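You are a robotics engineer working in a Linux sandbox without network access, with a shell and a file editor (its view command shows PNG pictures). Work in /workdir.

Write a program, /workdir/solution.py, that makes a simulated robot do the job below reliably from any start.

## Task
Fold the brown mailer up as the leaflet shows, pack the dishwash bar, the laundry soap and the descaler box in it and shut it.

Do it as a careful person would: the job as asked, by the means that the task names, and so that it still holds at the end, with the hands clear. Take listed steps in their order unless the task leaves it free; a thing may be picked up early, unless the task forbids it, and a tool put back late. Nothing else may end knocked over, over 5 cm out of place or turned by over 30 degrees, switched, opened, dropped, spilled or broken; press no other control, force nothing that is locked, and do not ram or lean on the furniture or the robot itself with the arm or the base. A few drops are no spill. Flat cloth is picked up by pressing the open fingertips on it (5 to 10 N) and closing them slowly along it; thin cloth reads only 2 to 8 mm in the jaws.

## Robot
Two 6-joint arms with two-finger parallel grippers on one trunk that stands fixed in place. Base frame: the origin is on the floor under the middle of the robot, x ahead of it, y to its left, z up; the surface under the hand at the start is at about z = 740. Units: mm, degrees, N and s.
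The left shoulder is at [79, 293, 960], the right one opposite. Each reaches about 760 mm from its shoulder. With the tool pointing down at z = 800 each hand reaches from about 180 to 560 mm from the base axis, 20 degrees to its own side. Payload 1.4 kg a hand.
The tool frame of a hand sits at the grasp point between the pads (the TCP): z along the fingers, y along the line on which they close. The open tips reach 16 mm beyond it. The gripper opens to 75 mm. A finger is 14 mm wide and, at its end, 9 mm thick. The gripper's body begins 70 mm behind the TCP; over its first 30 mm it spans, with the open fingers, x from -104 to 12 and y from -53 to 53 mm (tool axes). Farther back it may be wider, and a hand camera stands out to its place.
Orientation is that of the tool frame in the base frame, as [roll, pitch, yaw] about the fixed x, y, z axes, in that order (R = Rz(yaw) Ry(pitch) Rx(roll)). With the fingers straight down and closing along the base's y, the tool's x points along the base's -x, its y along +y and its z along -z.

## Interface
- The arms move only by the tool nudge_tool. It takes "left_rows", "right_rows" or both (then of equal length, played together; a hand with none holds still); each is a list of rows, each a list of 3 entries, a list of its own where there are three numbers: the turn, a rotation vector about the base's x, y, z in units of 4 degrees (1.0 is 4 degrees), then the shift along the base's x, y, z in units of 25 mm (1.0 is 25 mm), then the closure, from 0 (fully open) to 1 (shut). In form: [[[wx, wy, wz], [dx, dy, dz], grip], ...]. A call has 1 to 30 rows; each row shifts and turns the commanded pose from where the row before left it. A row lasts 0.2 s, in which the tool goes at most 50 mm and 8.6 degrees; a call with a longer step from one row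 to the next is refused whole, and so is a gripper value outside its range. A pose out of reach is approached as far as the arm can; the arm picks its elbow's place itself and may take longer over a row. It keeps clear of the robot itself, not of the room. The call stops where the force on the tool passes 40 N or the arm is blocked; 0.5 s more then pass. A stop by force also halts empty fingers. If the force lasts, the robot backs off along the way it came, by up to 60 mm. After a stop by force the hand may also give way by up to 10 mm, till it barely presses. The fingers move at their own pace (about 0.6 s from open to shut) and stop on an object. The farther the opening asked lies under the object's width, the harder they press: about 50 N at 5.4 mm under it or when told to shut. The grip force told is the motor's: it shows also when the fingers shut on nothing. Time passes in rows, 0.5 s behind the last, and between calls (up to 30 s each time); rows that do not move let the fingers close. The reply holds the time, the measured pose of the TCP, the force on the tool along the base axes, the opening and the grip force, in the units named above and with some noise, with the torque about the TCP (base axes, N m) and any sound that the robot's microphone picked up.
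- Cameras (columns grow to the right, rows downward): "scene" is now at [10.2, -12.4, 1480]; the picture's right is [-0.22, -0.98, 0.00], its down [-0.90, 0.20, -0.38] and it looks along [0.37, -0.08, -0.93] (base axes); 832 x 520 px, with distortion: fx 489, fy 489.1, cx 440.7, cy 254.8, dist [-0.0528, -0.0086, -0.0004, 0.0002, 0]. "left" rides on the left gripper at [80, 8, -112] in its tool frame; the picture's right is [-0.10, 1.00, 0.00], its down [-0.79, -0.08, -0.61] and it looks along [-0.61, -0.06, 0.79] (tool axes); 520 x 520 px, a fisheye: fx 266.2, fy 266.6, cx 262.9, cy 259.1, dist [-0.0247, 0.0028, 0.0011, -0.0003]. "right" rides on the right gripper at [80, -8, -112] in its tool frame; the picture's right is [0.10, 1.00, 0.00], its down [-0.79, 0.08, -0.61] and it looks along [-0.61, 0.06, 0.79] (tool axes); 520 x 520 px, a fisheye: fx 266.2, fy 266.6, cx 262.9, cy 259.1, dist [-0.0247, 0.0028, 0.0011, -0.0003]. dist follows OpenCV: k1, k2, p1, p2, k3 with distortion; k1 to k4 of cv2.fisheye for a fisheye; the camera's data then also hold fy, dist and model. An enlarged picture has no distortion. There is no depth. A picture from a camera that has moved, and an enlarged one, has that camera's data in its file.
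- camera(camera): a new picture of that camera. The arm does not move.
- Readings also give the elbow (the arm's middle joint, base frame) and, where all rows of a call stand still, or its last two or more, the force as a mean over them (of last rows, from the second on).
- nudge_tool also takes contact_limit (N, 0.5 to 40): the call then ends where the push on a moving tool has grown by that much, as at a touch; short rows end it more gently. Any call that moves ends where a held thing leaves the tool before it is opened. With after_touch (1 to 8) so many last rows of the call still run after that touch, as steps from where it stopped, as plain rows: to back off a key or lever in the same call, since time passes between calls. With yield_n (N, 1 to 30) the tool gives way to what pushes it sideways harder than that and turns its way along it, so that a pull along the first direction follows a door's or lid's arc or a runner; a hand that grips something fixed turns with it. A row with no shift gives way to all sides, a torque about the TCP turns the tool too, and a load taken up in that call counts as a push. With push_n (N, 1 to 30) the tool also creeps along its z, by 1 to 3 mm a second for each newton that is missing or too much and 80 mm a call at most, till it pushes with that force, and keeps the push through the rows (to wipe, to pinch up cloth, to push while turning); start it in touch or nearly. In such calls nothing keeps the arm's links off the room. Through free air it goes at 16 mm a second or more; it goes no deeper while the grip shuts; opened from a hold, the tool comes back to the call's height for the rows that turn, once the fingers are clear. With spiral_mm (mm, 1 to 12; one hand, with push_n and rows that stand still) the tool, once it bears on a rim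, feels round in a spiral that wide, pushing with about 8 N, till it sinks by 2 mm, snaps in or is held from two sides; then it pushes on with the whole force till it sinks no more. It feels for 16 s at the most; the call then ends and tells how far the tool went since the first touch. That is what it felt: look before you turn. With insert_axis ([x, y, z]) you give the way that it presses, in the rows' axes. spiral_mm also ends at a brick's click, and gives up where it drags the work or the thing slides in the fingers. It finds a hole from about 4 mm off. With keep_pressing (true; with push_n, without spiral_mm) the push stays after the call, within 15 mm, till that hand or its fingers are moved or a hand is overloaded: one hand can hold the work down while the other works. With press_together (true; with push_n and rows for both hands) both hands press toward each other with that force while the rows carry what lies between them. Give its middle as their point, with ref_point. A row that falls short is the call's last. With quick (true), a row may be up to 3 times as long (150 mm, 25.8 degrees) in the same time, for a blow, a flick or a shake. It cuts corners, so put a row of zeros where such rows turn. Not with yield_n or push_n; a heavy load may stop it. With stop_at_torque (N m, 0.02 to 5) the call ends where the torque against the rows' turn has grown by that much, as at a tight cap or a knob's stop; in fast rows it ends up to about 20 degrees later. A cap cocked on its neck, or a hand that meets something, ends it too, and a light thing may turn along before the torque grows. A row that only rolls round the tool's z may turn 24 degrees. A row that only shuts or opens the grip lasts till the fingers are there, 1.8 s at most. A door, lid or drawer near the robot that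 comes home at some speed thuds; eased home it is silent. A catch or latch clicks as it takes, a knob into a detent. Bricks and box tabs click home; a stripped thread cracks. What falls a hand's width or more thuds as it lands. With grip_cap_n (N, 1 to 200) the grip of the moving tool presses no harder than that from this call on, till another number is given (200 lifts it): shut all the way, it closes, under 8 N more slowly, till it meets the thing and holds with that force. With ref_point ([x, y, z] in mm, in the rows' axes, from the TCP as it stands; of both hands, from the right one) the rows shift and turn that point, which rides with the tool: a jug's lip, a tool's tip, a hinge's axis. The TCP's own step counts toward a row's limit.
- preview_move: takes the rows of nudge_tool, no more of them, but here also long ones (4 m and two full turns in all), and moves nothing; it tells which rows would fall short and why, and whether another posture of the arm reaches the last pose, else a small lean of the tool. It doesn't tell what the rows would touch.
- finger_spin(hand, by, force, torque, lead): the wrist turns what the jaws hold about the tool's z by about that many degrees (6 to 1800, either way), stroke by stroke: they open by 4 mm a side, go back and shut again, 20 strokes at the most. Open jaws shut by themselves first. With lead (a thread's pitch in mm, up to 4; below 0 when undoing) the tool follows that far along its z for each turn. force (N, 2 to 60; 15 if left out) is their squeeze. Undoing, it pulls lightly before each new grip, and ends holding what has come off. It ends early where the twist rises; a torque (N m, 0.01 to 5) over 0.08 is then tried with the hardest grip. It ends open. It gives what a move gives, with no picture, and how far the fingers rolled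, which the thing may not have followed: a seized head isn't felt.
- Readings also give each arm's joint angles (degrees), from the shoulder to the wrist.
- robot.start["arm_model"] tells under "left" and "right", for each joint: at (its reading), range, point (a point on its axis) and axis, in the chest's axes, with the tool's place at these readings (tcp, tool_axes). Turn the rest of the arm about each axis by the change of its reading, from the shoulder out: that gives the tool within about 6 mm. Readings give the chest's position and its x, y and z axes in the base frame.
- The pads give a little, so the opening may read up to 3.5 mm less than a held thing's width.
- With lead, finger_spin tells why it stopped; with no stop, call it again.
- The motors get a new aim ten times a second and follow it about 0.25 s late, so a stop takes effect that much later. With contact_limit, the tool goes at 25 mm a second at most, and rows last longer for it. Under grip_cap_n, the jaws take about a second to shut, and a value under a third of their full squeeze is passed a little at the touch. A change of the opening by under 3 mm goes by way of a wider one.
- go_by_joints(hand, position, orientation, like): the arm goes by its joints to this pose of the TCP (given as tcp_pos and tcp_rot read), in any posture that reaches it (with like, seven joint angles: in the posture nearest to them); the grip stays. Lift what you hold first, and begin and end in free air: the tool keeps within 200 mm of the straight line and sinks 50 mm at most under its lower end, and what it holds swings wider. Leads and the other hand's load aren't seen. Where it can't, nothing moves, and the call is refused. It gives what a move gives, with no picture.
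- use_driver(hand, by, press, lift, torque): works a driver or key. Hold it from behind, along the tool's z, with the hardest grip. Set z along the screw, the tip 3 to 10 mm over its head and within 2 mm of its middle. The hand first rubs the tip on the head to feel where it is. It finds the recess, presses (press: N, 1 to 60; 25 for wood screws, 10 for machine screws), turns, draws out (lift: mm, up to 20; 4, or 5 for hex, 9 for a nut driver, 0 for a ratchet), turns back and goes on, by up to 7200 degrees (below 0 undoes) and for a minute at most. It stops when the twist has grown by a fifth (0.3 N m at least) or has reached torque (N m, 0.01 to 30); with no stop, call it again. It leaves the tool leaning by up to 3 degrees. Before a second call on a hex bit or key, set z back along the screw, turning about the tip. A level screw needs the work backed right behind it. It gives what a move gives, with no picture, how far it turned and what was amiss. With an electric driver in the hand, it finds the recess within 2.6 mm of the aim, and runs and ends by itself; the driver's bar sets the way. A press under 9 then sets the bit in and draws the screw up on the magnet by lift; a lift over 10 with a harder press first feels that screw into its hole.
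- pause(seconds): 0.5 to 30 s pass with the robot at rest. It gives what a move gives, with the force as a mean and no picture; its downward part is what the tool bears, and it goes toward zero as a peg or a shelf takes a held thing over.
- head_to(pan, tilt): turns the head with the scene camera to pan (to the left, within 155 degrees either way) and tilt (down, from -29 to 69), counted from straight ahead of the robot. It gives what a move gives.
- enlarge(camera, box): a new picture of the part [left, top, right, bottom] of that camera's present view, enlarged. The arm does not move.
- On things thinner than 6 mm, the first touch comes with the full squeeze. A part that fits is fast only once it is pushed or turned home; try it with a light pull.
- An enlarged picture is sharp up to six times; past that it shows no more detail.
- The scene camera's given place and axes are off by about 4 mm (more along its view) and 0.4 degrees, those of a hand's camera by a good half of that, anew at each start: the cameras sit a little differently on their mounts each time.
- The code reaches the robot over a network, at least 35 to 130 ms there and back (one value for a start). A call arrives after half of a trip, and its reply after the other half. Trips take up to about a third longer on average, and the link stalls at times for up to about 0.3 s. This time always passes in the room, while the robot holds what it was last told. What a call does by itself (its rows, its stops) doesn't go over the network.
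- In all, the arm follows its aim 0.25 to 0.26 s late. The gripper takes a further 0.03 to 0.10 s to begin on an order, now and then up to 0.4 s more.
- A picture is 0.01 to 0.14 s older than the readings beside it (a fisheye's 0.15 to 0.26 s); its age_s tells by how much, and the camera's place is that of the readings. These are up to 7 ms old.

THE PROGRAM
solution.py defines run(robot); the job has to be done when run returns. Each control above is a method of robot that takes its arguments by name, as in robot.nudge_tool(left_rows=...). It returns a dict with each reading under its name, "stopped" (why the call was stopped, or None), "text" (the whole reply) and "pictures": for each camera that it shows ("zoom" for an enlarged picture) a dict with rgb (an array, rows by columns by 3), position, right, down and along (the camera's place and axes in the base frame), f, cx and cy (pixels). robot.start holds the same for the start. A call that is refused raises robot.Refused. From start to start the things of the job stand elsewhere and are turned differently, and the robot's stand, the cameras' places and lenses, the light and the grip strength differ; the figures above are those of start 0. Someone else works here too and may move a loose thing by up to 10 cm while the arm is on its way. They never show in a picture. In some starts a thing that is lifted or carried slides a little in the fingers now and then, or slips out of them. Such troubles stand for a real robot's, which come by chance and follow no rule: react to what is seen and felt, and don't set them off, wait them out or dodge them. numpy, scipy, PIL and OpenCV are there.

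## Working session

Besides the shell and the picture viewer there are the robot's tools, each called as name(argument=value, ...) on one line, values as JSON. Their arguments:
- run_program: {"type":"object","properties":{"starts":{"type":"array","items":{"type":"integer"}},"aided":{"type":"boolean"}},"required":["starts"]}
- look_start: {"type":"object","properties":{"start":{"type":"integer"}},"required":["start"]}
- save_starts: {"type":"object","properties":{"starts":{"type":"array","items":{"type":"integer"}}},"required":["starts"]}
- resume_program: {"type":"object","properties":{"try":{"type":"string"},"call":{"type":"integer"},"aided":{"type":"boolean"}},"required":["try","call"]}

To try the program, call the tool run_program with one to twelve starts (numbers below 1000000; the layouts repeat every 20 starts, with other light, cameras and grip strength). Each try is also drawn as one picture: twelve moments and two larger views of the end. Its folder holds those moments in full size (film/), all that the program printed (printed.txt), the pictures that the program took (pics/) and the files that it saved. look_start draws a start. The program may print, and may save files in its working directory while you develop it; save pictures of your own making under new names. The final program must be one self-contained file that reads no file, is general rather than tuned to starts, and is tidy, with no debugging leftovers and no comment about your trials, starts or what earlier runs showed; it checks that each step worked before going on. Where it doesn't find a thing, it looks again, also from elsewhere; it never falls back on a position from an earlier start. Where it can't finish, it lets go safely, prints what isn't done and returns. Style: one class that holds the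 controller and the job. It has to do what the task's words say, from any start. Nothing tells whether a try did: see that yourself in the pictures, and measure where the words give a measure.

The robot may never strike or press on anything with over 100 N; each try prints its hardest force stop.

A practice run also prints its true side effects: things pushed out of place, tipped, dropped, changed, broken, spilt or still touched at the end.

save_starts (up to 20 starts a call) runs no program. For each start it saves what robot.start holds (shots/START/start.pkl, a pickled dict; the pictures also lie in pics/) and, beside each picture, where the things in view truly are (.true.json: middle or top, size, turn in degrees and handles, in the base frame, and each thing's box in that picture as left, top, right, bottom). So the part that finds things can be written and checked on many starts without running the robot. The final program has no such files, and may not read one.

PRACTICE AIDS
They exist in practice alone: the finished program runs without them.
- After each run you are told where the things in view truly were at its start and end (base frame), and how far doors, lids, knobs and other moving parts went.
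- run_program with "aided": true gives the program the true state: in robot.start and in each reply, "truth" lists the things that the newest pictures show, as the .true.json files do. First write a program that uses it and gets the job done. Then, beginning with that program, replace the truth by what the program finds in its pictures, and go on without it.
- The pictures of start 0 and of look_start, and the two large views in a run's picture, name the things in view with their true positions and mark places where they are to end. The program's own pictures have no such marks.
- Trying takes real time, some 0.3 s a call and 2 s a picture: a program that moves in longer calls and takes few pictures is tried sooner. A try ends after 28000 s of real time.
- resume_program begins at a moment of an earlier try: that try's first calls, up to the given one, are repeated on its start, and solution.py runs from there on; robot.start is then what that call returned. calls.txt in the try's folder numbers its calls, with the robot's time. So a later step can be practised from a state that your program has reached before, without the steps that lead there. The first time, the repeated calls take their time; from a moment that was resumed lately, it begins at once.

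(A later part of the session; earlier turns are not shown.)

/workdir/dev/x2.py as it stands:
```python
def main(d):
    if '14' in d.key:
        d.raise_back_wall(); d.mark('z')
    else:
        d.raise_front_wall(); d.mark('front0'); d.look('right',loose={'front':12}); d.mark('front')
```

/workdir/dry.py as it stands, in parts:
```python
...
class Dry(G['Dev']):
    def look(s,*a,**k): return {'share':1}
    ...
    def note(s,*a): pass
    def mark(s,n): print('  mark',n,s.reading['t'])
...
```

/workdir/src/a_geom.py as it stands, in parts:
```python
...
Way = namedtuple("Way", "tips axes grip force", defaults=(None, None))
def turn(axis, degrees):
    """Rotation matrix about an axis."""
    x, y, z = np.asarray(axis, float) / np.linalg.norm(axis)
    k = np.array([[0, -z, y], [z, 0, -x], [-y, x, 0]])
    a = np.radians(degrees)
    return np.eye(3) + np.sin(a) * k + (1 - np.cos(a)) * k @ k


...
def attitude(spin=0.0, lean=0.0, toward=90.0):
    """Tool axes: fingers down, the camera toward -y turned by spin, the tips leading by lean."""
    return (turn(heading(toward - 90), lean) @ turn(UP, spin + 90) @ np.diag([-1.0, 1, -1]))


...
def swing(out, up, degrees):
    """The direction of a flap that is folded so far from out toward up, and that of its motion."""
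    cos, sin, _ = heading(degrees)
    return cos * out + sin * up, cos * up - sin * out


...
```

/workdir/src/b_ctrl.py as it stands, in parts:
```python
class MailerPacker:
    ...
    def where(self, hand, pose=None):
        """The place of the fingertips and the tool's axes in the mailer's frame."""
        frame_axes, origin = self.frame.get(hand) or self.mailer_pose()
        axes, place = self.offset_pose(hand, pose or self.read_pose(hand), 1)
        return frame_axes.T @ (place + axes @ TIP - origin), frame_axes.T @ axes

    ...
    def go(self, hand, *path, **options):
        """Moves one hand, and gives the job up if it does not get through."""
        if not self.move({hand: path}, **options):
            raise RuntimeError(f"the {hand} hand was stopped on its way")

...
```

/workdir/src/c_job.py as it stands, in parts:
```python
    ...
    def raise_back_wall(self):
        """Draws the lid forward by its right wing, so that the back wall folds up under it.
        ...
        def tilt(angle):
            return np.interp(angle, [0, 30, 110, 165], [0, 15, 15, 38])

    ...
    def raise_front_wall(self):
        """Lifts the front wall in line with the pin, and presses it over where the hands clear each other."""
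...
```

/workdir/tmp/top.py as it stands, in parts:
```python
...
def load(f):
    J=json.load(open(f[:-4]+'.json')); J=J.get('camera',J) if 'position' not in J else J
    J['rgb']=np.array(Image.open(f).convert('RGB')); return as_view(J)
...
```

```bash
cd /workdir; cat src/c_job.py; cat src/dev.py; cat dev/x1.py; cat build.py; cat dry.py
```

```text
    # Getting ready

    def park(self, *hands):
        """Takes hands up and out to their own sides, clear of the scene camera's view."""
        poses = {}
        for hand in hands:
            axes, place = self.aim[hand]
            high = np.array([max(place[0], 280), place[1], max(place[2], 960)])
            poses[hand] = [(axes, high, self.grip[hand]),
                           (np.diag([-1.0, 1, -1]), np.array([270.0, -SIDE[hand] * 480, 1000]), self.grip[hand])]
        self.send(poses)

    def find_mailer(self):
        self.park(*HANDS)
        for pan, tilt in ((-8, 60), (-25, 56), (12, 56)):
            self.reading = self.robot.head_to(pan=pan, tilt=tilt)
            self.state[self.SLOT["mailer"]] = [330, -140, -90]
            view = self.survey(span=240, twist=60)
            if view:
                return view
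        raise RuntimeError("the flat mailer is not found")

    def calibrate(self, hand):
        """Looks at the flat blank from several postures, which gives the arm's joint offsets."""
        s = SIDE[hand]
        square = turn(UP, -90 - self.state[20])
        measured = False
        for tips, spin, lean in (((50 * s, 110, 120), 0, 10), ((120 * s, 150, 80), 45 * s, 15), ((90 * s, 90, 90), -35 * s, 0)):
            tips = square @ tips
            self.go(hand, (tips, self.leaning(hand, [tips], square @ attitude(spin, lean)), 0.0))
            view = self.view_of(hand)
            if not measured and self.find_fingertips(hand, view):
                measured = True
                view = self.view_of(hand)
            if self.absorb(hand, view, 0.3) is None:
                self.look(hand)

    def stand_aside(self, hand, y=100):
        place = np.array([190 * SIDE[hand], y, 150])
        self.travel(hand, place, self.leaning(hand, [place], attitude()), height=150)

    # Holding and sliding

    def hold_down(self, hand, place, axes=None, force=15.0, height=110):
        """Pins the card to the table with the shut fingertips."""
        spot = np.array([*place, 3.0])
        axes = self.leaning(hand, [spot, spot + height * UP], attitude() if axes is None else axes)
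        self.travel(hand, spot + 14 * UP, axes, 1.0, height)
        spot[2] = self.touch_down(hand, spot, axes)
        self.go(hand, Way(spot, axes, force=-force * UP), step=12)
        spot[2] = max(self.where(hand)[0][2], spot[2] - 5)
        self.go(hand, Way(spot, axes, force=-force * UP), step=12)
        self.pins[hand] = (self.offset_pose(hand, self.to_base(hand, spot, axes), -1), force)

    def slide_blank(self, target):
        """Slides the flat blank under both hands' fingertips to a place (x, y, yaw) in the base frame."""
        for _ in range(3):
            x, y, yaw = np.array(target) - self.state[self.SLOT["mailer"]]
            if np.hypot(x, y) < 12 and abs(yaw) < 4:
                return
            self.frame = {}
            shift = self.mailer_pose()[0].T @ [x, y, 0]
            square = turn(UP, -90 - self.state[20])
            spots = {hand: np.array([SIDE[hand] * 135, 98, 3.0]) for hand in HANDS}
            ways = {hand: [turn(UP, yaw * f) @ spots[hand] + shift * f for f in np.linspace(0, 1, 5)] for hand in HANDS}
            axes = {hand: self.leaning(hand, ways[hand] + [spots[hand] + 70 * UP], square @ attitude()) for hand in HANDS}
            self.move({hand: [(spots[hand] + 70 * UP, axes[hand], 1.0), (spots[hand] + 12 * UP, axes[hand])] for hand in HANDS})
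            self.move({hand: [(spots[hand] - 4 * UP, axes[hand])] for hand in HANDS}, step=12)
            level = {hand: (self.where(hand)[0][2] - 3 - 2.5) * UP for hand in HANDS}
            self.move({hand: [(p + level[hand], axes[hand]) for p in ways[hand]] for hand in HANDS}, step=12)
            self.move({hand: [(ways[hand][-1] + 8 * UP, axes[hand]), (ways[hand][-1] + 90 * UP, axes[hand])] for hand in HANDS})
            self.state[self.SLOT["mailer"]] = target
            self.look("right", slack=15)

    def clear_of_tray(self, x, yaw, room=0.0):
        """The place at this x and yaw, as near the middle as may be, that leaves the blank room on its left."""
        rim = (np.vstack([polygon for polygon, _, _ in RIMS.values()]) - [room, 0, 0]) @ turn(UP, yaw).T
        for y in range(-80, -300, -5):
            if all(np.hypot(*(rim + [x, y, 0] - place)[:, :2].T).min() > 88 for place, _ in self.products.values()):
                break
        return x, y, yaw

    # Folding

    def lift_edge(self, hand, name, at, length, axes, force):
        """Lifts a flap's free edge to some 30 degrees with the outer pad of the open gripper.

        A lying flap is bent up by friction alone, a little at a time: what stays of each bend
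        lets the pad get a deeper hold. The force is what the crease takes at the edge.
        """
        root, out, up = hinge(name, at, self.angles)
        edge = root + length * out
        tool = self.leaning(hand, [edge - 30 * out + 70 * UP, edge - 65 * out + 30 * UP],
                            turn(np.cross(UP, out), 4) @ axes, np.cross(UP, out))
        squeeze = -out * (1.6 * force + 4.5)
        bends, caught = 0, False
        for _ in range(9):
            if not caught:
                self.travel(hand, pad_way(edge + 7 * out + 50 * UP, tool, -out, 75).tips, tool, 0.0, 80)
                self.look(hand, loose={name: 5})
                edge = root + length * out - 1.5 * UP
                beside = pad_way(edge + 7 * out, tool, -out, 75).tips
                self.go(hand, (beside + 8 * UP, tool))
                edge[2] += self.touch_down(hand, beside, tool) - beside[2]
            path = [pad_way(edge + 7 * out + UP, tool, -out, 75)] if caught else []
            path += [pad_way(edge, tool, -out, 75, squeeze - press * UP) for press in (4, 4, 3)]
            for angle in np.array([0, 0.12, 0.3, 0.5, 0.75, 1]) * (21 if bends == 0 else 27):
                point = edge + length * (swing(out, up, angle)[0] - out)
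                path.append(pad_way(point, tool, -out, 75, squeeze))
            self.go(hand, *path, step=10); self.note('lift',hand)
            caught = self.lag(hand) @ out > 0.4 * (self.aimed(hand) - path[-1].tips) @ -out
            bends += caught
            if bends > 2:
                return tool
            self.go(hand, pad_way([*(edge + 7 * out)[:2], point[2]] if caught else point + 30 * UP, tool, -out, 75), step=20)
        raise RuntimeError(f"the {name} could not be lifted")

    def press_over(self, hand, name, at, length, tool, force, first, last):
        """Pushes a raised flap on with the outer pad, from one angle to another."""
        root, out, up = hinge(name, at, self.angles)
        end = root + (length - 13) * swing(out, up, last)[0] - 12 * out
        leant = turn_vector(self.leaning(hand, [end, end + 70 * UP], tool) @ tool.T)
        path = []
        for angle in np.linspace(first, last, 2 + (last - first) // 13):
            direction, onward = swing(out, up, angle)
            point = root + direction * length - np.interp(angle, [45, 70], [4, 12]) * (UP if angle < 90 else direction)
            point[2] += np.interp(angle, [100, 178], [0, 3])
            share = np.interp(angle, [45, 80], [0, 1])
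            push = force * (share * onward - (1 - share) * 2 * out)
            axes = turn_by(leant * np.interp(angle, [45, 120], [0, 1])) @ tool
            path.append(pad_way(point, axes, -out, np.interp(angle, [75, 135], [75, 30]), push))
        N=1 if name=='front' else 99
        for k in range(0,len(path),N):
            self.go(hand, *path[k:k+N], step=20); self.note(name, *HANDS[name!='front':])

    def crease_wing(self, hand):
        """Presses a wing over flat, from where it springs back to about square."""
        s, name = SIDE[hand], f"{hand} wing"
        self.stand_aside(hand)
        self.hold_down(OTHER[hand], (-55 * s, 180), attitude(0, 10, 90 - 90 * s))
        self.press_over(hand, name, 205, 53, self.lift_edge(hand, name, 205, 53, attitude(), 3), 3, 58, 178)
        self.rise(hand, 90)
        self.angles[name] = 88.0

    def raise_back_wall(self):
        """Draws the lid forward by its right wing, so that the back wall folds up under it.

        The blank is then carried out to where the hands have room at its front.
        """
        self.stand_aside("right")
        self.hold_down("left", (25, 15), attitude(-180, 30, 0), force=20, height=90)
        grasp = np.array([98, 169.5, 12])
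        axes = self.leaning("right", [grasp, grasp + 70 * UP], attitude(0, 15, 270), np.array([0, 1, 0]))
        self.travel("right", grasp + 70 * UP, axes, 0.2, 80)
        self.look("right")
        self.go("right", (grasp, axes))
        self.go("right", (grasp, axes, 1.0))
        root, out, up = hinge("back", 98, {})
        lever = self.where("right")[0] - root - 63 * out

        def tilt(angle):
            return np.interp(angle, [0, 30, 110, 165], [0, 15, 15, 38])

        def way(angle, force=0.0):
            rotation, (direction, onward) = turn([1, 0, 0], tilt(angle)), swing(out, up, angle)
            push = force * (onward - direction * np.interp(angle, [65, 100], [0, 1]))
            return Way(root + 63 * direction + rotation @ lever, rotation @ axes, None, push)

        def fold(angle, end):
            for _ in range(12):
                self.go("right", way(min(angle + 18, end + 4), 9), step=15)
                tips, held = self.where("right")
                _, y, z = tips - held @ axes.T @ lever - root
                angle = np.degrees(np.arctan2(z, y)); self.note('z%d'%angle,'right')
                if angle > end:
                    return angle
            raise RuntimeError("the back wall does not fold")

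        angle = fold(0, 118)
        self.go("left", ([-10, -10, 60], attitude(-180, 30, 0)), ([-100, -20, 150], attitude(-150, 30, 0)))
        angle = fold(angle, 163)
        self.go("right", *map(way, np.linspace(angle, 95, 5), (6, 4, 3, 2, 0)), step=15); self.note('rest','right')
        self.angles.update(back=95.0, lid=tilt(95) - 95)
        target = self.clear_of_tray(WORK_X, -90, 20)
        x, y, yaw = target - self.state[self.SLOT["mailer"]]
        shift, square = self.mailer_pose()[0].T @ [x, y, 0], turn(UP, yaw)
        self.go("right", (square @ way(90).tips + shift, square @ way(90).axes), step=20); self.note('carry','right')
        self.state[self.SLOT["mailer"]], self.frame = target, {}
        self.go("right", way(90)._replace(grip=0.6))
        self.rise("right", 170)
        self.angles.update(back=80.0, lid=-62.0)
        self.look("right", slack=10, loose={"back": 10, "lid": 10})

    def raise_front_wall(self):
        """Lifts the front wall in line with the pin, and presses it over where the hands clear each other."""
        self.stand_aside("right", 0)
        self.hold_down("left", (-50, 30), attitude(-90, 22, 0), force=20)
        tool = self.lift_edge("right", "front", 25, 62.3, attitude(-90), 4.5)
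        self.press_over("right", "front", 25, 62.3, tool, 4.5, 45, 72)
        root, out, up = hinge("front", 85, self.angles)
        clear = root + 72 * out + 20 * UP
        self.go("right", *(pad_way(clear + [x, 0, z], tool, -out, 75) for x, z in ((-60, 20), (0, 0))), step=25); self.note('half','right')
        self.press_over("right", "front", 85, 62.3, tool, 4.5, 45, 178)
        self.rise("right", 110)
        self.angles["front"] = 88.0

    def fold_ear(self, hand, end):
        """Pushes an ear of a standing wall far round, from where it springs back to about square."""
        name, s = f"{hand} {end} ear", SIDE[hand]
        sense = 1 if end == "back" else -1
        spins = [0, 0, -62 * s] if end == "back" else [-55 * s, 0, 62 * s]

        def way(angle, gap, force=0):
            root, out, up = hinge(name, 95 * sense, self.angles)
            direction, onward = swing(out, up, angle)
            return Way(root + 44 * direction - gap * onward, attitude(np.interp(angle, [0, 90, 152], spins)), 1.0, force * onward)

        gap = 16 if end == "back" else 45
        self.rise(hand, 110)
        self.go(hand, way(0, gap)._replace(tips=[*way(0, gap).tips[:2], 110]))
        self.look(hand)
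        path = [way(0, gap)] + [way(angle, 9, 1.5) for angle in range(0, 166, 15)]
        for k in range(0,len(path),3):
            self.go(hand, *path[k:k+3], step=25); self.note(name, hand)
        self.go(hand, way(135, 9), way(105, 9), step=25)
        self.rise(hand, 110)
        self.angles[name] = 80.0; self.note(name,hand)

    def stand_side(self, hand):
        """Stands a side wall up, from where it springs back to a slant."""
        tool = self.lift_edge(hand, f"{hand} outer", 0, 130.3, attitude(), 1.3)
        root, out, up = hinge(f"{hand} outer", 0, self.angles)
        path = [pad_way(root + 120 * swing(out, up, a)[0], tool, -out, 75, -3 * out) for a in range(35, 96, 12)]
        self.go(hand, *path, step=20); self.note('up', hand)
        self.go(hand, *(pad_way(root + 118 * swing(out, up, a)[0], tool, -out, 75) for a in (80, 65, 50, 35)), step=25); self.note('back', hand)
        self.rise(hand, 150); self.note('rel', hand)

    def roll_side(self, hand):
        """Rolls the inner wall over the ears and pinches its tabs home."""
        root, out, up = hinge(f"{hand} outer", 0, self.angles)
        top = root + 63 * up - 4 * out

        def way(point, lean, opening, force=None):
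            return pad_way(point, turn(np.cross(UP, out), lean) @ attitude(), out, opening, force)

        self.go(hand, way(root + 150 * out + 150 * up, 15, 75), way(root + 135 * out + 45 * up, 15, 75))
        path = [way(root + 116 * swing(out, up, a)[0] + 7 * out, 15, 75, -2 * out) for a in range(30, 91, 15)]
        self.go(hand, *path, step=20); self.note('b1', hand)
        for a in range(105, 271, 15):
            direction, onward = swing(out, up, a)
            point = top + 48 * direction - 5 * onward
            gap = float(np.clip((root - point) @ out + np.interp(a, [180, 270], [8, 3]), 12, 75))
            self.go(hand, way(point, np.interp(a, [90, 180], [15, 0]), gap, 3 * onward), step=20); self.note('b%d' % a, hand)
        self.go(hand, way(point, 0, gap)._replace(grip=1.0)); self.note('pinch', hand)
        self.go(hand, way(point, 0, gap)._replace(grip=0.6)); self.note('open', hand)
        self.rise(hand, 130)

    def note(self,*a): pass
import pickle, base64, zlib
np.set_printoptions(precision=1,suppress=True,linewidth=220)
class Spy:
    def __init__(s,robot,n0=0): s.r=robot; s.n=n0; s.start=robot.start; s.Refused=robot.Refused; s.truth={}; s.log=[]; s.eat(robot.start)
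    def eat(s,r):
        for t in r.get('truth',[]): s.truth[t['name']]=dict(t,n=s.n)
    def __getattr__(s,k):
        def f(**kw):
            r=getattr(s.r,k)(**kw); s.n+=1; s.eat(r); s.log.append((s.n,k,{a:b for a,b in r.items() if a not in('pictures','arm_model')}))
            if r.get('stopped'): print('   STOP',s.n,r['stopped'][:200])
            for l in r['text'].split('\n'):
                if 'out of reach' in l: print('   SHORT',s.n,l[:230])
                if 'sound' in l.lower() or 'click' in l or 'thud' in l: print('   SOUND',s.n,l[:200])
            return r
        return f
def draw(view,pose,angles,fit=None,k=1.5):
    im=cv2.resize(np.asarray(view['rgb']),None,fx=k,fy=k,interpolation=cv2.INTER_CUBIC); F=panel_frames(angles)
    for n,(V,_,_) in RIMS.items():
        r,o=F[n]; u=(project(view,(V@r.T+o)@pose[0].T+pose[1])+.5)*k-.5
        cv2.polylines(im,[np.round(np.clip(u,-4000,4000)*8).astype(np.int32)],True,(0,255,255),1,cv2.LINE_AA,3)
    if fit:
        for p,g,l in zip(fit['pixels'],fit['good'],fit['lit']):
            if l: cv2.circle(im,tuple(np.round((p+.5)*k-.5).astype(int).tolist()),1,(0,0,255) if g else (255,0,0),-1)
    return im
KEEP=('state','covariance','angles','aim','grip','frame','mount','tip_shift')
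class Dev(MailerPacker):
    def __init__(s,robot,saved=None):
        if saved is None: super().__init__(Spy(robot)); return
        D=pickle.loads(zlib.decompress(base64.b64decode(saved))); s.robot=Spy(robot,D.pop('n')); s.reading=D.pop('reading'); s.robot.start=dict(robot.start,arm_model=D.pop('arm_model')); s.__dict__.update(D)
    def mark(s,name):
        D={k:v for k,v in s.__dict__.items() if k not in('robot','reading')}; D.update(n=s.robot.n,arm_model=s.robot.start['arm_model'],reading={k:v for k,v in s.reading.items() if k not in('pictures','truth','text')})
        open(f'mark_{name}.txt','w').write(f'{s.robot.n} '+base64.b64encode(zlib.compress(pickle.dumps(D))).decode()); print('MARK',name,s.robot.n,'t',s.reading['t'],s.tr())
    def tr(s):
        T=s.robot.truth; M=T.get('brown mailer',{})
        A=' '.join(''.join(w[0] for w in n.split()[2:])+'=%.0f'%t['now']+('?' if s.robot.n-t['n']>1 else '') for n,t in T.items() if abs(t.get('now',0))>.9)
        return f"[{M.get('centre',[0,0])[:3]} {M.get('yaw')} {M.get('tilt') or ''} {A}]"
    def note(s,tag,*hands):
        print(s.robot.n,tag,*[f"{h[0]}:{s.where(h)[0]} lag{s.lag(h).round()} F{(s.mailer_pose()[0].T@s.reading[h+'_contact_force']).round()} w{s.reading[h+'_gripper_width']}" for h in hands],s.tr())
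    def absorb(s,camera,view,slack,loose=None):
        p=s.mailer_pose(); A=dict(s.angles); f=super().absorb(camera,view,slack,loose)
        pickle.dump(({k:v for k,v in view.items() if k not in('light','brown','red')},p,A,f),open(f'v{s.robot.n:03d}.pkl','wb'))
        if f is None: print('  look',s.robot.n,camera,'FAILED'); cv2.imwrite(f'f{s.robot.n:03d}.jpg',draw(view,p,A)[...,::-1]); return f
        cv2.imwrite(f'f{s.robot.n:03d}.jpg',draw(view,f['pose'],f['angles'],f)[...,::-1])
        print('  look',s.robot.n,camera,f['found'],'%.2f'%f['share'],'chg',f['change'],'M',s.state[18:],' '.join(''.join(w[0] for w in n.split())+'=%.0f'%a for n,a in s.angles.items() if a))
        return f
    def touch_down(s,hand,place,axes,depth=9.):
        z=super().touch_down(hand,place,axes,depth); print('  touch',hand,np.array(place,float),'%.1f'%(z-place[2]),'lean %.0f'%np.degrees(np.arccos(-axes[2,2])),'Fz',s.reading[hand+'_contact_force'][2]); return z
    def find_fingertips(s,hand,view):
        r=super().find_fingertips(hand,view); print('  tips',hand,r,s.tip_shift[hand]); return r
    def shot(s,P=(0,0,40),half=200):
        v=s.view_of('scene'); R,t=s.mailer_pose(); c=R@np.array(P,float)+t
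        s.enlarged('scene',v,[c+[0,half,0],c-[0,half,0]],0)
    def send(s,poses,step=45.,**o):
        r=super().send(poses,step,**o); W={}
        for h in HANDS:
            R,t=s.frame.get(h) or s.mailer_pose(); a,p=s.offset_pose(h,s.aim[h],1); W[h]=(s.where(h)[0],R.T@(p+a@TIP-t))
        s.robot.log[-1][2]['where']=W; return r
    def a(s,n): return s.robot.truth.get('brown mailer '+n,{}).get('now')
    def done(s): pickle.dump(s.robot.log,open('log.pkl','wb'))
def main(d):
    if not d.key:
        view=d.find_mailer()
        d.products={n:find_product(view,n,(450,180),330) for n in PRODUCTS}
        d.calibrate('right'); d.park('right'); d.calibrate('left'); d.mark('cal')
        d.slide_blank(d.clear_of_tray(float(np.clip(d.state[18]-80,310,355)),-58)); d.mark('slid')
    d.crease_wing('right'); d.mark('rw')
    d.crease_wing('left'); d.mark('lw')
    d.raise_back_wall(); d.mark('z')
    d.raise_front_wall(); d.mark('front0'); d.look('right',loose={'front':12}); d.mark('front')
import sys,glob,os
# build.py experiment [run:mark ...]
s=''.join(open(f).read() for f in sorted(glob.glob('src/[a-x]_*.py')))+open('src/dev.py').read()
saved={}
for a in sys.argv[2:]:
    r,m=a.split(':'); run=sorted(glob.glob(f'runs/{r}*'))[0]; n,b=open(f'{run}/mark_{m}.txt').read().split(); saved[a]=b; print('resume',os.path.basename(run),n)
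s+=f'\nSAVED={saved!r}\n'+open(f'dev/{sys.argv[1]}.py').read()+'''
def run(robot):
    key=None
    if SAVED:
        def off(k):
            r=pickle.loads(zlib.decompress(base64.b64decode(SAVED[k])))['reading']
            return abs(r['t']-robot.start['t'])+sum(np.abs(np.array(r[h+'_tcp_pos'])-robot.start[h+'_tcp_pos']).sum() for h in HANDS)
        key=min(SAVED,key=off)
    d=Dev(robot,SAVED.get(key)); d.key=key
    try: main(d)
    except RuntimeError as e: print('GAVE UP',e); d.note('end',*HANDS)
    finally: d.done()
'''
open('solution.py','w').write(s); compile(s,'s','exec')
# dry run of solution.py (dev build) with an ideal arm and no sight
import sys,os,pickle,zlib,base64,runpy,numpy as np,traceback
from scipy.spatial.transform import Rotation as Rot
G=runpy.run_path('/workdir/solution.py'); G=G['run'].__globals__
os.makedirs('/tmp/dry',exist_ok=True); os.chdir('/tmp/dry')
S=pickle.load(open('/workdir/shots/14/start.pkl','rb'))
class Fake:
    Refused=Exception
    def __init__(s): s.start=S
    def nudge_tool(s,**kw):
        d=s.d; r=dict(d.reading); r.update(stopped=None,text=''); n=0
        for h in('left','right'):
            rows=kw.get(h+'_rows')
            if not rows: continue
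            R,p=d.read_pose(h); n=len(rows)
            for k,(w,t,g) in enumerate(rows):
                assert np.linalg.norm(w)*4<8.6 and np.linalg.norm(t)*25<50 and -1e-9<=g<=1+1e-9,(w,t,g)
                R=Rot.from_rotvec(np.array(w)*4,degrees=True).as_matrix()@R; p=p+25*np.array(t)
                if k%3==2 or k==n-1:
                    q,m=d.inverse(h,(R,p))
                    if m>1: print('   DRY reach',h,'row',k,p.round(),q.round(),round(m,1),[f.name for f in traceback.extract_stack()[-7:-3]])
                    r[h+'_joint angles']=list(np.insert(q,2,0)); d.reading=dict(r)
            r[h+'_tcp_pos']=p; r[h+'_tcp_rot']=Rot.from_matrix(R).as_euler('xyz',degrees=True); r[h+'_gripper_width']=max(75*(1-g),2.); r[h+'_contact_force']=np.zeros(3)
        r['t']=round(r['t']+.2*n+.6,1); return r
    def pause(s,seconds): return s.d.reading
    def head_to(s,**k): return s.d.reading
class Dry(G['Dev']):
    def look(s,*a,**k): return {'share':1}
    def move(s,paths,step=45.,**o):
        return super().move({h:[G['Way'](*w)._replace(force=None) for w in p] for h,p in paths.items()},step,**o)
    def shot(s,*a,**k): pass
    def note(s,*a): pass
    def mark(s,n): print('  mark',n,s.reading['t'])
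    def lag(s,h): return s.where(h)[0]
    def touch_down(s,h,p,a,depth=9): s.go(h,(p,a)); return p[2]
for key,b in G['SAVED'].items():
    f=Fake(); d=Dry(f,b); f.d=d; d.key=key; d.aim={h:d.read_pose(h) for h in d.aim}; print('dry',key)
    try: G['main'](d)
    except RuntimeError as e: print('GAVE UP',e,[f.name for f in traceback.extract_tb(e.__traceback__)[1:]])
```

View /workdir/start0/pics/000_scene.png

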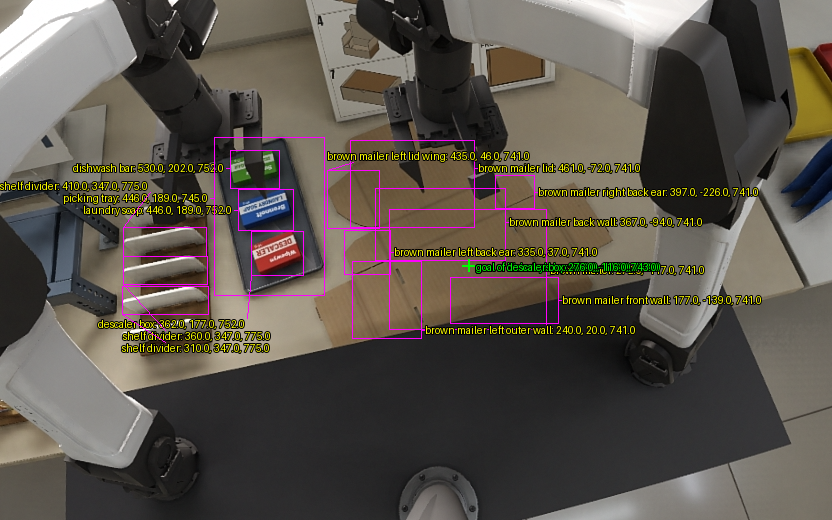

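```bash
cd /workdir; ls runs | tail -20; ls runs/045_start19 runs/045_start19/film; tail -45 runs/045_start19/printed.txt; cat mont.py lg.py show.sh; ls tmp pics | head -80
```

```text
029_start14
030_start14
031_start14
032_start14
033_start14
034_start14
035_start14
035_start19
036_start14
036_start19
037_start14
038_start19
039_start14
040_start19
041_start14
042_start19
043_start14
044_start19
045_start14
045_start19
runs/045_start19:
calls.txt
f003.jpg
f007.jpg
f009.jpg
f011.jpg
f015.jpg
f019.jpg
f021.jpg
f026.jpg
f027.jpg
f028.jpg
f033.jpg
f038.jpg
f047.jpg
f065.jpg
f072.jpg
f089.jpg
film
film.png
log.pkl
mark_cal.txt
mark_lw.txt
mark_rw.txt
mark_slid.txt
pics
printed.txt
solution.py
v003.pkl
v007.pkl
v009.pkl
v011.pkl
v015.pkl
v019.pkl
v021.pkl
v026.pkl
v027.pkl
v028.pkl
v033.pkl
v038.pkl
v047.pkl
v065.pkl
v072.pkl
v089.pkl

runs/045_start19/film:
00_0s.png
01_15s.png
02_31s.png
03_41s.png
04_54s.png
05_66s.png
06_86s.png
07_100s.png
08_114s.png
09_130s.png
10_154s.png
11_162s.png
  touch right [119.6 204.1   2.5] 1.6 lean 20 Fz 9.4
50 lift r:[105.1 203.8  20.6] lag[29.  5. -4.] F[10.  6. -2.] w75.1 [[369.0, -191.0, 742.0] -73.0  rlw=15]
52 lift r:[103.4 202.6  24.6] lag[29.  3. -5.] F[ 6. -5. -1.] w74.9 [[369.0, -191.0, 742.0] -73.0  rlw=20]
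54 lift r:[102.7 203.3  24.5] lag[28.  4. -5.] F[ 8.  3. -0.] w75.1 [[369.0, -191.0, 742.0] -73.0  rlw=24]
55 right wing r:[ 43.8 203.1   9.6] lag[3. 2. 6.] F[1. 1. 8.] w30.1 [[369.0, -191.0, 742.0] -73.0  rlw=172]
MARK rw 56 t 84.5 [[369.0, -191.0, 742.0] -73.0  rlw=89]
  touch right [ 55. 180.   3.] 1.4 lean 17 Fz 8.2
  look 65 left 110 1.00 chg [-5.6  4.1 -4.3  0.1  0.5  0.6] M [ 377.5 -180.2  -70.8] rw=88 lw=-1
  touch left [-119.6  203.7    2.3] 1.8 lean 30 Fz 5.3
68 lift l:[-68.2 210.4  38.1] lag[-2.  2.  1.] F[-5. -2.  0.] w75.0 [[367.0, -189.0, 742.0] -72.0  rlw=88 llw=1]
  look 72 left 109 0.98 chg [ 0.2  1.9 -3.4  0.1  0.4  0.2] M [ 378.1 -179.7  -70.6] rw=89 lw=0
  touch left [-119.6  203.7    2.3] 2.2 lean 30 Fz 9.0
75 lift l:[-105.6  202.2   23.2] lag[-40.  -6. -14.] F[-7.  1. -2.] w75.0 [[367.0, -189.0, 742.0] -72.0  rlw=88 llw=17]
77 lift l:[-103.1  203.2   29.9] lag[-39.  -5. -13.] F[-9. -0. -0.] w75.0 [[368.0, -188.0, 742.0] -73.0  rlw=88 llw=25]
79 lift l:[-100.3  204.7   30.6] lag[-37.  -4. -12.] F[-8. -1.  1.] w75.0 [[368.0, -187.0, 742.0] -73.0  rlw=88 llw=31]
80 left wing r:[ 65.  180.7   1.6] lag[-2.  8. 12.] F[ 1.  1. 16.] w0.0 [[368.0, -187.0, 742.0] -73.0  rlw=88 llw=172]
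MARK lw 81 t 121.8 [[368.0, -187.0, 742.0] -73.0  rlw=88 llw=91]
  touch left [25. 15.  3.] 2.9 lean 30 Fz 6.4
  look 89 right 171 0.94 chg [ 1.  -1.6 -1.4 -0.2  0.2 -0.6] M [ 379.4 -179.3  -71.1] rw=88 lw=89
92 z16 r:[ 98.7 164.2  37.1] lag[ 0.  1. -6.] F[ 0.  6. -9.] w1.8 [[368.0, -189.0, 741.0] -73.0  bw=16 l=-7 rlw=90 llw=88?]
93 z31 r:[ 99.5 154.6  55.8] lag[ 2. 10. -3.] F[ 2.  8. -8.] w1.8 [[368.0, -189.0, 741.0] -73.0  bw=31 l=-15 rlw=90 llw=88?]
94 z47 r:[ 99.8 141.9  67.2] lag[ 3. 20.  2.] F[ 0.  7. -8.] w1.8 [[368.0, -189.0, 741.0] -74.0  bw=45 l=-28 rlw=90 llw=88?]
95 z65 r:[100.8 126.3  76.3] lag[ 6. 30.  6.] F[ 2. 10. -4.] w1.8 [[367.0, -190.0, 741.0] -74.0  bw=59 l=-42 rlw=90 llw=88?]
96 z85 r:[100.8 106.3  81.4] lag[ 9. 49. 14.] F[0. 7. 1.] w1.8 [[367.0, -190.0, 741.0] -74.0  bw=78 l=-61 rlw=90 llw=88?]
97 z102 r:[100.2  88.3  82.6] lag[ 9. 54. 20.] F[0. 7. 9.] w1.8 [[367.0, -190.0, 741.0] -74.0  bw=93 l=-74 rlw=90 llw=88?]
98 z112 r:[100.1  76.   82.6] lag[ 9. 50. 24.] F[-0.  3. 17.] w1.8 [[367.0, -190.0, 741.0] -74.0  bw=102 l=-78 rlw=90 llw=88?]
99 z114 r:[100.   73.8  82.1] lag[ 9. 49. 25.] F[-2.  4. 16.] w1.8 [[367.0, -190.0, 741.0] -74.0  bw=103 l=-78 rlw=89 llw=88?]
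100 z114 r:[100.   73.8  82. ] lag[ 9. 49. 24.] F[-2.  4. 16.] w1.8 [[367.0, -190.0, 741.0] -74.0  bw=103 l=-78 rlw=89 llw=88?]
101 z114 r:[100.   73.8  82.1] lag[ 9. 49. 25.] F[-1.  3. 17.] w1.8 [[367.0, -190.0, 741.0] -74.0  bw=103 l=-78 rlw=89 llw=88?]
102 z115 r:[100.1  72.4  82.4] lag[ 9. 47. 25.] F[ 0.  2. 16.] w1.8 [[367.0, -190.0, 741.0] -74.0  bw=105 l=-81 rlw=90 llw=88?]
103 z132 r:[98.8 55.5 72.1] lag[ 8. 30. 15.] F[ 0.  1. 10.] w1.8 [[367.0, -190.0, 741.0] -74.0  bw=126 l=-106 rlw=90 llw=88]
105 z146 r:[97.7 42.1 66. ] lag[ 5. 25. 21.] F[-1. -6. 23.] w1.7 [[365.0, -189.0, 741.0] -74.0  bw=140 l=-112 rbe=-6 rlw=88 lbe=-6 llw=88]
106 z144 r:[99.3 45.6 65.8] lag[ 5. 27. 26.] F[-2. -4. 15.] w1.7 [[366.0, -190.0, 741.0] -74.0  bw=142 l=-115 rbe=-11 rlw=89 lbe=-11 llw=88]
107 z145 r:[98.2 46.1 65.3] lag[ 4. 28. 25.] F[-1.  0. 10.] w1.6 [[366.0, -190.0, 741.0] -74.0  bw=142 l=-116 rbe=-12 rlw=88 lbe=-12 llw=88]
108 z145 r:[98.2 46.1 65.2] lag[ 4. 28. 25.] F[-1. -1. 10.] w1.6 [[366.0, -190.0, 741.0] -73.0  bw=142 l=-116 rbe=-12 rlw=89 lbe=-12 llw=88]
109 z145 r:[98.2 46.1 65.2] lag[ 4. 28. 25.] F[-0. -1. 10.] w1.6 [[366.0, -190.0, 741.0] -73.0  bw=142 l=-116 rbe=-12 rlw=89 lbe=-12 llw=88]
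110 z145 r:[98.4 46.  65.4] lag[ 4. 28. 25.] F[0. 2. 7.] w1.6 [[366.0, -190.0, 741.0] -73.0  bw=142 l=-116 rbe=-12 rlw=89 lbe=-12 llw=88]
111 z145 r:[98.4 46.  65.4] lag[ 4. 28. 25.] F[-0.  3.  8.] w1.6 [[366.0, -190.0, 741.0] -73.0  bw=142 l=-116 rbe=-12 rlw=89 lbe=-12 llw=88]
112 z145 r:[98.4 46.  65.4] lag[ 4. 28. 25.] F[0. 2. 8.] w1.6 [[366.0, -190.0, 741.0] -73.0  bw=142 l=-116 rbe=-12 rlw=89 lbe=-12 llw=88]
113 z145 r:[98.4 46.  65.4] lag[ 4. 28. 25.] F[0. 3. 8.] w1.6 [[366.0, -190.0, 741.0] -73.0  bw=142 l=-116 rbe=-12 rlw=89 lbe=-12 llw=88]
114 z145 r:[98.4 46.  65.4] lag[ 4. 28. 25.] F[1. 2. 7.] w1.6 [[366.0, -190.0, 741.0] -73.0  bw=142 l=-116 rbe=-12 rlw=89 lbe=-12 llw=88]
115 z145 r:[98.5 46.  65.4] lag[ 5. 28. 25.] F[1. 2. 8.] w1.6 [[366.0, -190.0, 741.0] -73.0  bw=142 l=-116 rbe=-12 rlw=89 lbe=-12 llw=88]
116 z145 r:[98.5 46.  65.4] lag[ 5. 28. 25.] F[-0.  2.  7.] w1.6 [[366.0, -190.0, 741.0] -73.0  bw=142 l=-116 rbe=-12 rlw=89 lbe=-12 llw=88]
GAVE UP the back wall does not fold
116 end l:[-99.4 -18.4 149. ] lag[ 1.  2. -1.] F[ 1. -0.  0.] w0.0 r:[98.5 46.  65.4] lag[ 5. 28. 25.] F[-0.  2.  7.] w1.6 [[366.0, -190.0, 741.0] -73.0  bw=142 l=-116 rbe=-12 rlw=89 lbe=-12 llw=88]
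import sys
from PIL import Image, ImageDraw
import numpy as np
# usage: mont.py out cols width run file...
out,cols,w,run=sys.argv[1],int(sys.argv[2]),int(sys.argv[3]),sys.argv[4]
import glob,os
if run=='last': run=sorted(glob.glob('runs/*'))[-1]
elif not os.path.isdir(run): run=glob.glob(f'runs/{int(run):03d}_*')[0]
fs=[]
for a in sys.argv[5:]:
    fs+=sorted(glob.glob(f'{run}/pics/{int(a):03d}_*.png')) if a.isdigit() else sorted(glob.glob(f'{run}/pics/{a}.png'))
ims=[]
for f in fs:
    im=Image.open(f).convert('RGB'); h=int(w*.625)
    s=min(w/im.width,h/im.height) if any('zoom' in g or 'scene' in g for g in fs) else w/im.width
    im=im.resize((int(im.width*s),int(im.height*s)),Image.LANCZOS)
    a=np.array(im).astype(float); a=255*(a/255)**0.75; im=Image.fromarray(a.astype(np.uint8))
    ImageDraw.Draw(im).text((3,3),os.path.basename(f)[:-4],fill=(255,255,0)); ims.append(im)
H=max(i.height for i in ims)
W=Image.new('RGB',(w*cols,H*((len(ims)+cols-1)//cols)))
for i,im in enumerate(ims): W.paste(im,((i%cols)*w,(i//cols)*H))
W.save(f'tmp/{out}.png'); print(len(ims),W.size)
import pickle,sys,glob,numpy as np
from scipy.spatial.transform import Rotation as Rot
np.set_printoptions(precision=1,suppress=True,linewidth=220)
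run=sorted(glob.glob('runs/*'))[-1] if sys.argv[1]=='last' else sorted(glob.glob(f'runs/{sys.argv[1]}*'))[0]
L=pickle.load(open(run+'/log.pkl','rb')); h=sys.argv[2]; a,b=int(sys.argv[3]),int(sys.argv[4])
M=None
for i,tag,r in L:
    for t in r.get('truth',[]):
        if t['name']=='brown mailer': M=t
    if not a<=i<=b or h+'_tcp_pos' not in r: continue
    MR=Rot.from_euler('z',M['yaw'],degrees=True).as_matrix(); MO=np.r_[M['centre'][:2],740]
    R=Rot.from_euler('xyz',r[h+'_tcp_rot'],degrees=True).as_matrix(); p=np.array(r[h+'_tcp_pos'])
    A={''.join(w[0] for w in t['name'].split()[2:]):t['now'] for t in r.get('truth',[]) if abs(t.get('now',0))>.25}
    W=r.get('where',{}).get(h)
    print(i,r['t'],*(('aim',W[1],'tip',W[0]) if W else ('read',MR.T@(p+16*R[:,2]-MO))),'F',MR.T@r[h+'_contact_force'],'w',r[h+'_gripper_width'],M['centre'][:2],M['yaw'],A,(r['stopped'] or '')[:30])
#!/bin/bash
cat $(ls -d runs/* | tail -1)/printed.txt | cut -c1-260
pics:

tmp:
a.png
all0.png
all1.png
b.png
cal.pkl
prof.py
rect.png
rect.py
t_prod.py
top.py
```

View /workdir/runs/045_start19/film.png

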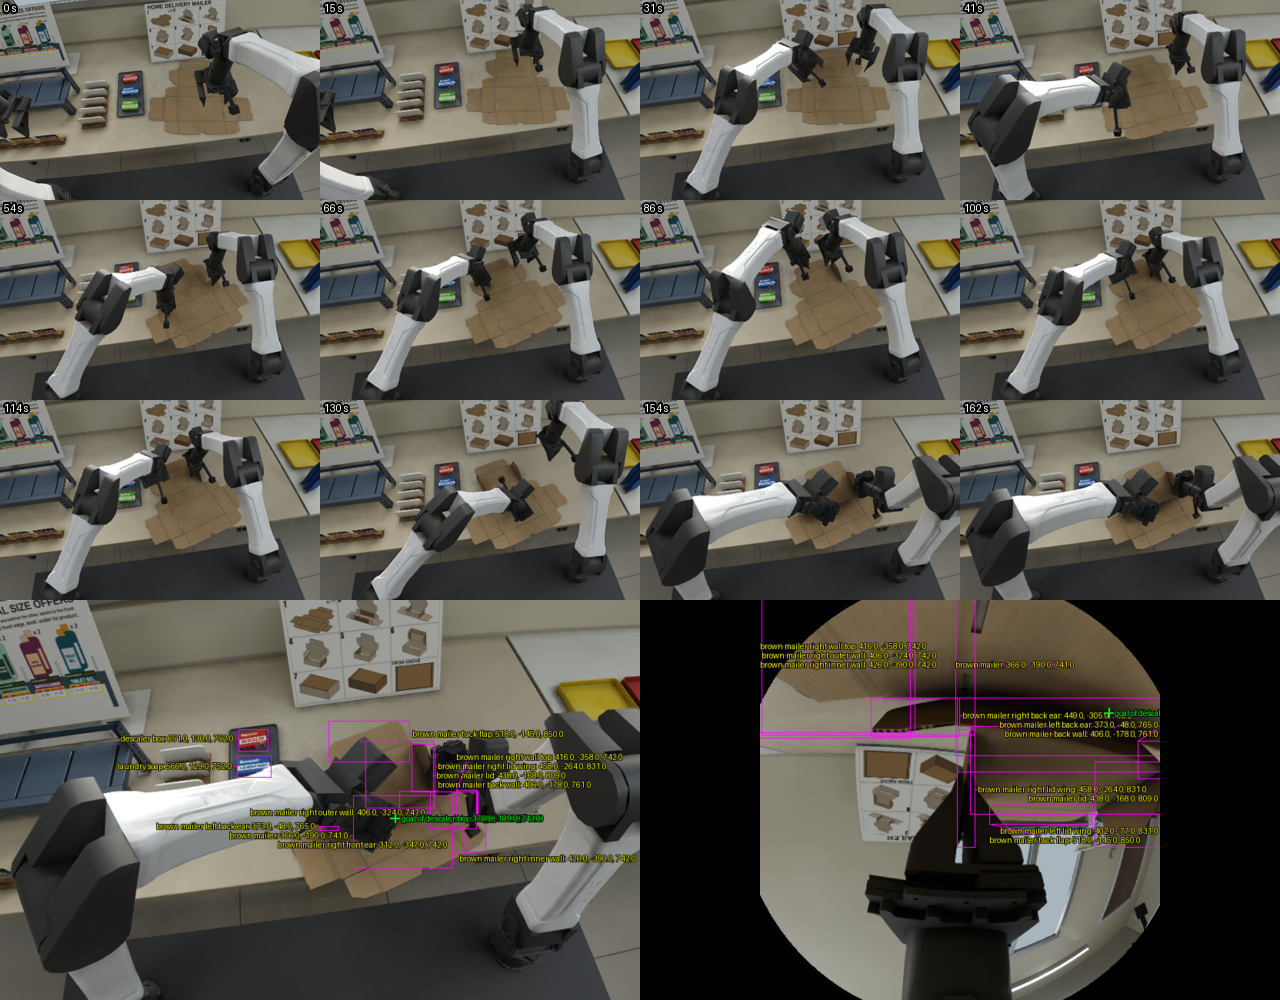

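```bash
cd /workdir; python3 - <<'E'
import json,glob
for f in sorted(glob.glob('shots/14/pics/*scene*.true.json')):
    T=json.load(open(f))
    T=T if isinstance(T,list) else T.get('things',T)
    for t in T:
        print(json.dumps({k:v for k,v in t.items() if k!='box'})[:330])
E
```

```text
{"name": "brown mailer", "centre": [324.0, -141.0, 741.0], "size": [216.0, 133.0, 3.0], "yaw": -85.0, "tilt": 0, "foot_top_z": [740.0, 743.0]}
{"name": "dishwash bar", "centre": [511.0, 231.0, 752.0], "size": [75.0, 48.0, 17.0], "yaw": 101.0, "tilt": 0, "foot_top_z": [744.0, 761.0]}
{"name": "brown mailer inside", "top": [328.0, -141.0, 743.0], "size": [172.0, 106.0], "yaw": -85.0}
{"name": "laundry soap", "centre": [428.0, 210.0, 752.0], "size": [80.0, 45.0, 16.0], "yaw": 104.0, "tilt": 0, "foot_top_z": [744.0, 760.0]}
{"name": "descaler box", "centre": [346.0, 190.0, 752.0], "size": [70.0, 50.0, 16.0], "yaw": 107.0, "tilt": 0, "foot_top_z": [744.0, 760.0]}
{"name": "brown mailer left outer wall", "centre": [312.0, -2.0, 741.0], "moves": "turns", "axis": [1.0, 0.09, 0.0], "pivot": [315.0, -33.0, 741.0], "now": 0.0, "shut_open": [90.0, 0.0]}
{"name": "brown mailer back wall", "centre": [422.0, -132.0, 741.0], "moves": "turns", "axis": [0.09, -1.0, 0.0], "pivot": [390.0, -135.0, 741.0], "now": -0.0, "shut_open": [90.0, 0.0]}
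{"name": "brown mailer front wall", "centre": [227.0, -150.0, 741.0], "moves": "turns", "axis": [-0.09, 1.0, 0.0], "pivot": [258.0, -147.0, 741.0], "now": 0.0, "shut_open": [90.0, 0.0]}
{"name": "brown mailer left wall top", "centre": [309.0, 33.0, 741.0], "moves": "turns", "axis": [1.0, 0.09, 0.0], "pivot": [309.0, 30.0, 741.0], "now": 0.0, "shut_open": [90.0, 0.0]}
{"name": "brown mailer left back ear", "centre": [409.0, 2.0, 741.0], "handles": [[403.0, 26.0, 741.0]], "moves": "turns", "axis": [1.0, 0.09, 0.0], "pivot": [413.0, -28.0, 741.0], "now": 0.0, "shut_open": [90.0, 0.0]}
{"name": "brown mailer left front ear", "centre": [216.0, -15.0, 741.0], "handles": [[218.0, 10.0, 741.0]], "moves": "turns", "axis": [1.0, 0.09, 0.0], "pivot": [217.0, -45.0, 741.0], "now": -0.0, "shut_open": [90.0, 0.0]}
{"name": "bath cleaner card", "centre": [246.0, 574.0, 778.0], "size": [90.0, 64.0, 1.0], "yaw": -90.0, "tilt": 89, "foot_top_z": [746.0, 810.0]}
{"name": "shelf divider", "centre": [310.0, 397.0, 775.0], "size": [5.0, 111.0, 55.0], "yaw": 0.0, "tilt": 0, "foot_top_z": [748.0, 803.0]}
{"name": "brown mailer left inner wall", "centre": [306.0, 67.0, 741.0], "handles": [[304.0, 90.0, 741.0]], "moves": "turns", "axis": [1.0, 0.09, 0.0], "pivot": [308.0, 36.0, 741.0], "now": 0.0, "shut_open": [90.0, 0.0]}
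{"name": "shelf divider", "centre": [360.0, 397.0, 775.0], "size": [5.0, 111.0, 55.0], "yaw": 0.0, "tilt": 0, "foot_top_z": [748.0, 803.0]}
{"name": "brown mailer right outer wall", "centre": [336.0, -280.0, 741.0], "moves": "turns", "axis": [-1.0, -0.09, 0.0], "pivot": [334.0, -249.0, 741.0], "now": 0.0, "shut_open": [90.0, 0.0]}
```

```bash
cd /workdir; python3 - <<'E'
s=open('src/c_job.py').read()
s=s.replace("(-55 * s, 180)","(-62 * s, 180)")
a=s.index("        def tilt(angle):"); b=s.index("        self.angles.update(back=95.0")
s=s[:a]+'''        def tilt(angle):
            return np.interp(angle, [0, 30, 110, 175], [0, 15, 15, 42])

        def way(angle, share=1.0):
            rotation = turn([1, 0, 0], tilt(angle))
            marks = [0, 30, 60, 90, 120, 140, 175]
            push = [0, np.interp(angle, marks, [0, -4, -7, -8, -4, -3, -2]), np.interp(angle, marks, [6, 6, 3, -3, -11, -17, -26])]
            return Way(root + 63 * swing(out, up, angle)[0] + rotation @ lever, rotation @ axes, None, share * np.array(push))

        def fold(*angles):
            for a in angles:
                self.go("right", way(a), step=15)
                tips, held = self.where("right")
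                _, y, z = tips - held @ axes.T @ lever - root
                self.note('z%d %d'%(a,np.degrees(np.arctan2(z, y))),'right')
            return np.degrees(np.arctan2(z, y))

        fold(*range(20, 121, 20))
        self.go("left", ([-10, -10, 60], attitude(-180, 30, 0)), ([-100, -20, 150], attitude(-150, 30, 0)))
        fold(135, 150, 162, 175)
        self.go("right", *map(way, (160, 140, 120, 105, 95), (0.4, 0.4, 0.3, 0.2, 0)), step=15); self.note('rest','right')
'''+s[b:]
open('src/c_job.py','w').write(s)
open('dev/x2.py','w').write('''def main(d):
    d.raise_back_wall(); d.note('rel','right'); d.mark('z')
    d.raise_front_wall(); d.mark('front0'); d.look('right',loose={'front':12}); d.mark('front')
''')
E
python3 build.py x2 045_start19:lw && python3 dry.py
```

```text
resume 045_start19 81
dry 045_start19:lw
  mark z 153.2
  mark front0 190.2
  mark front 190.2
```

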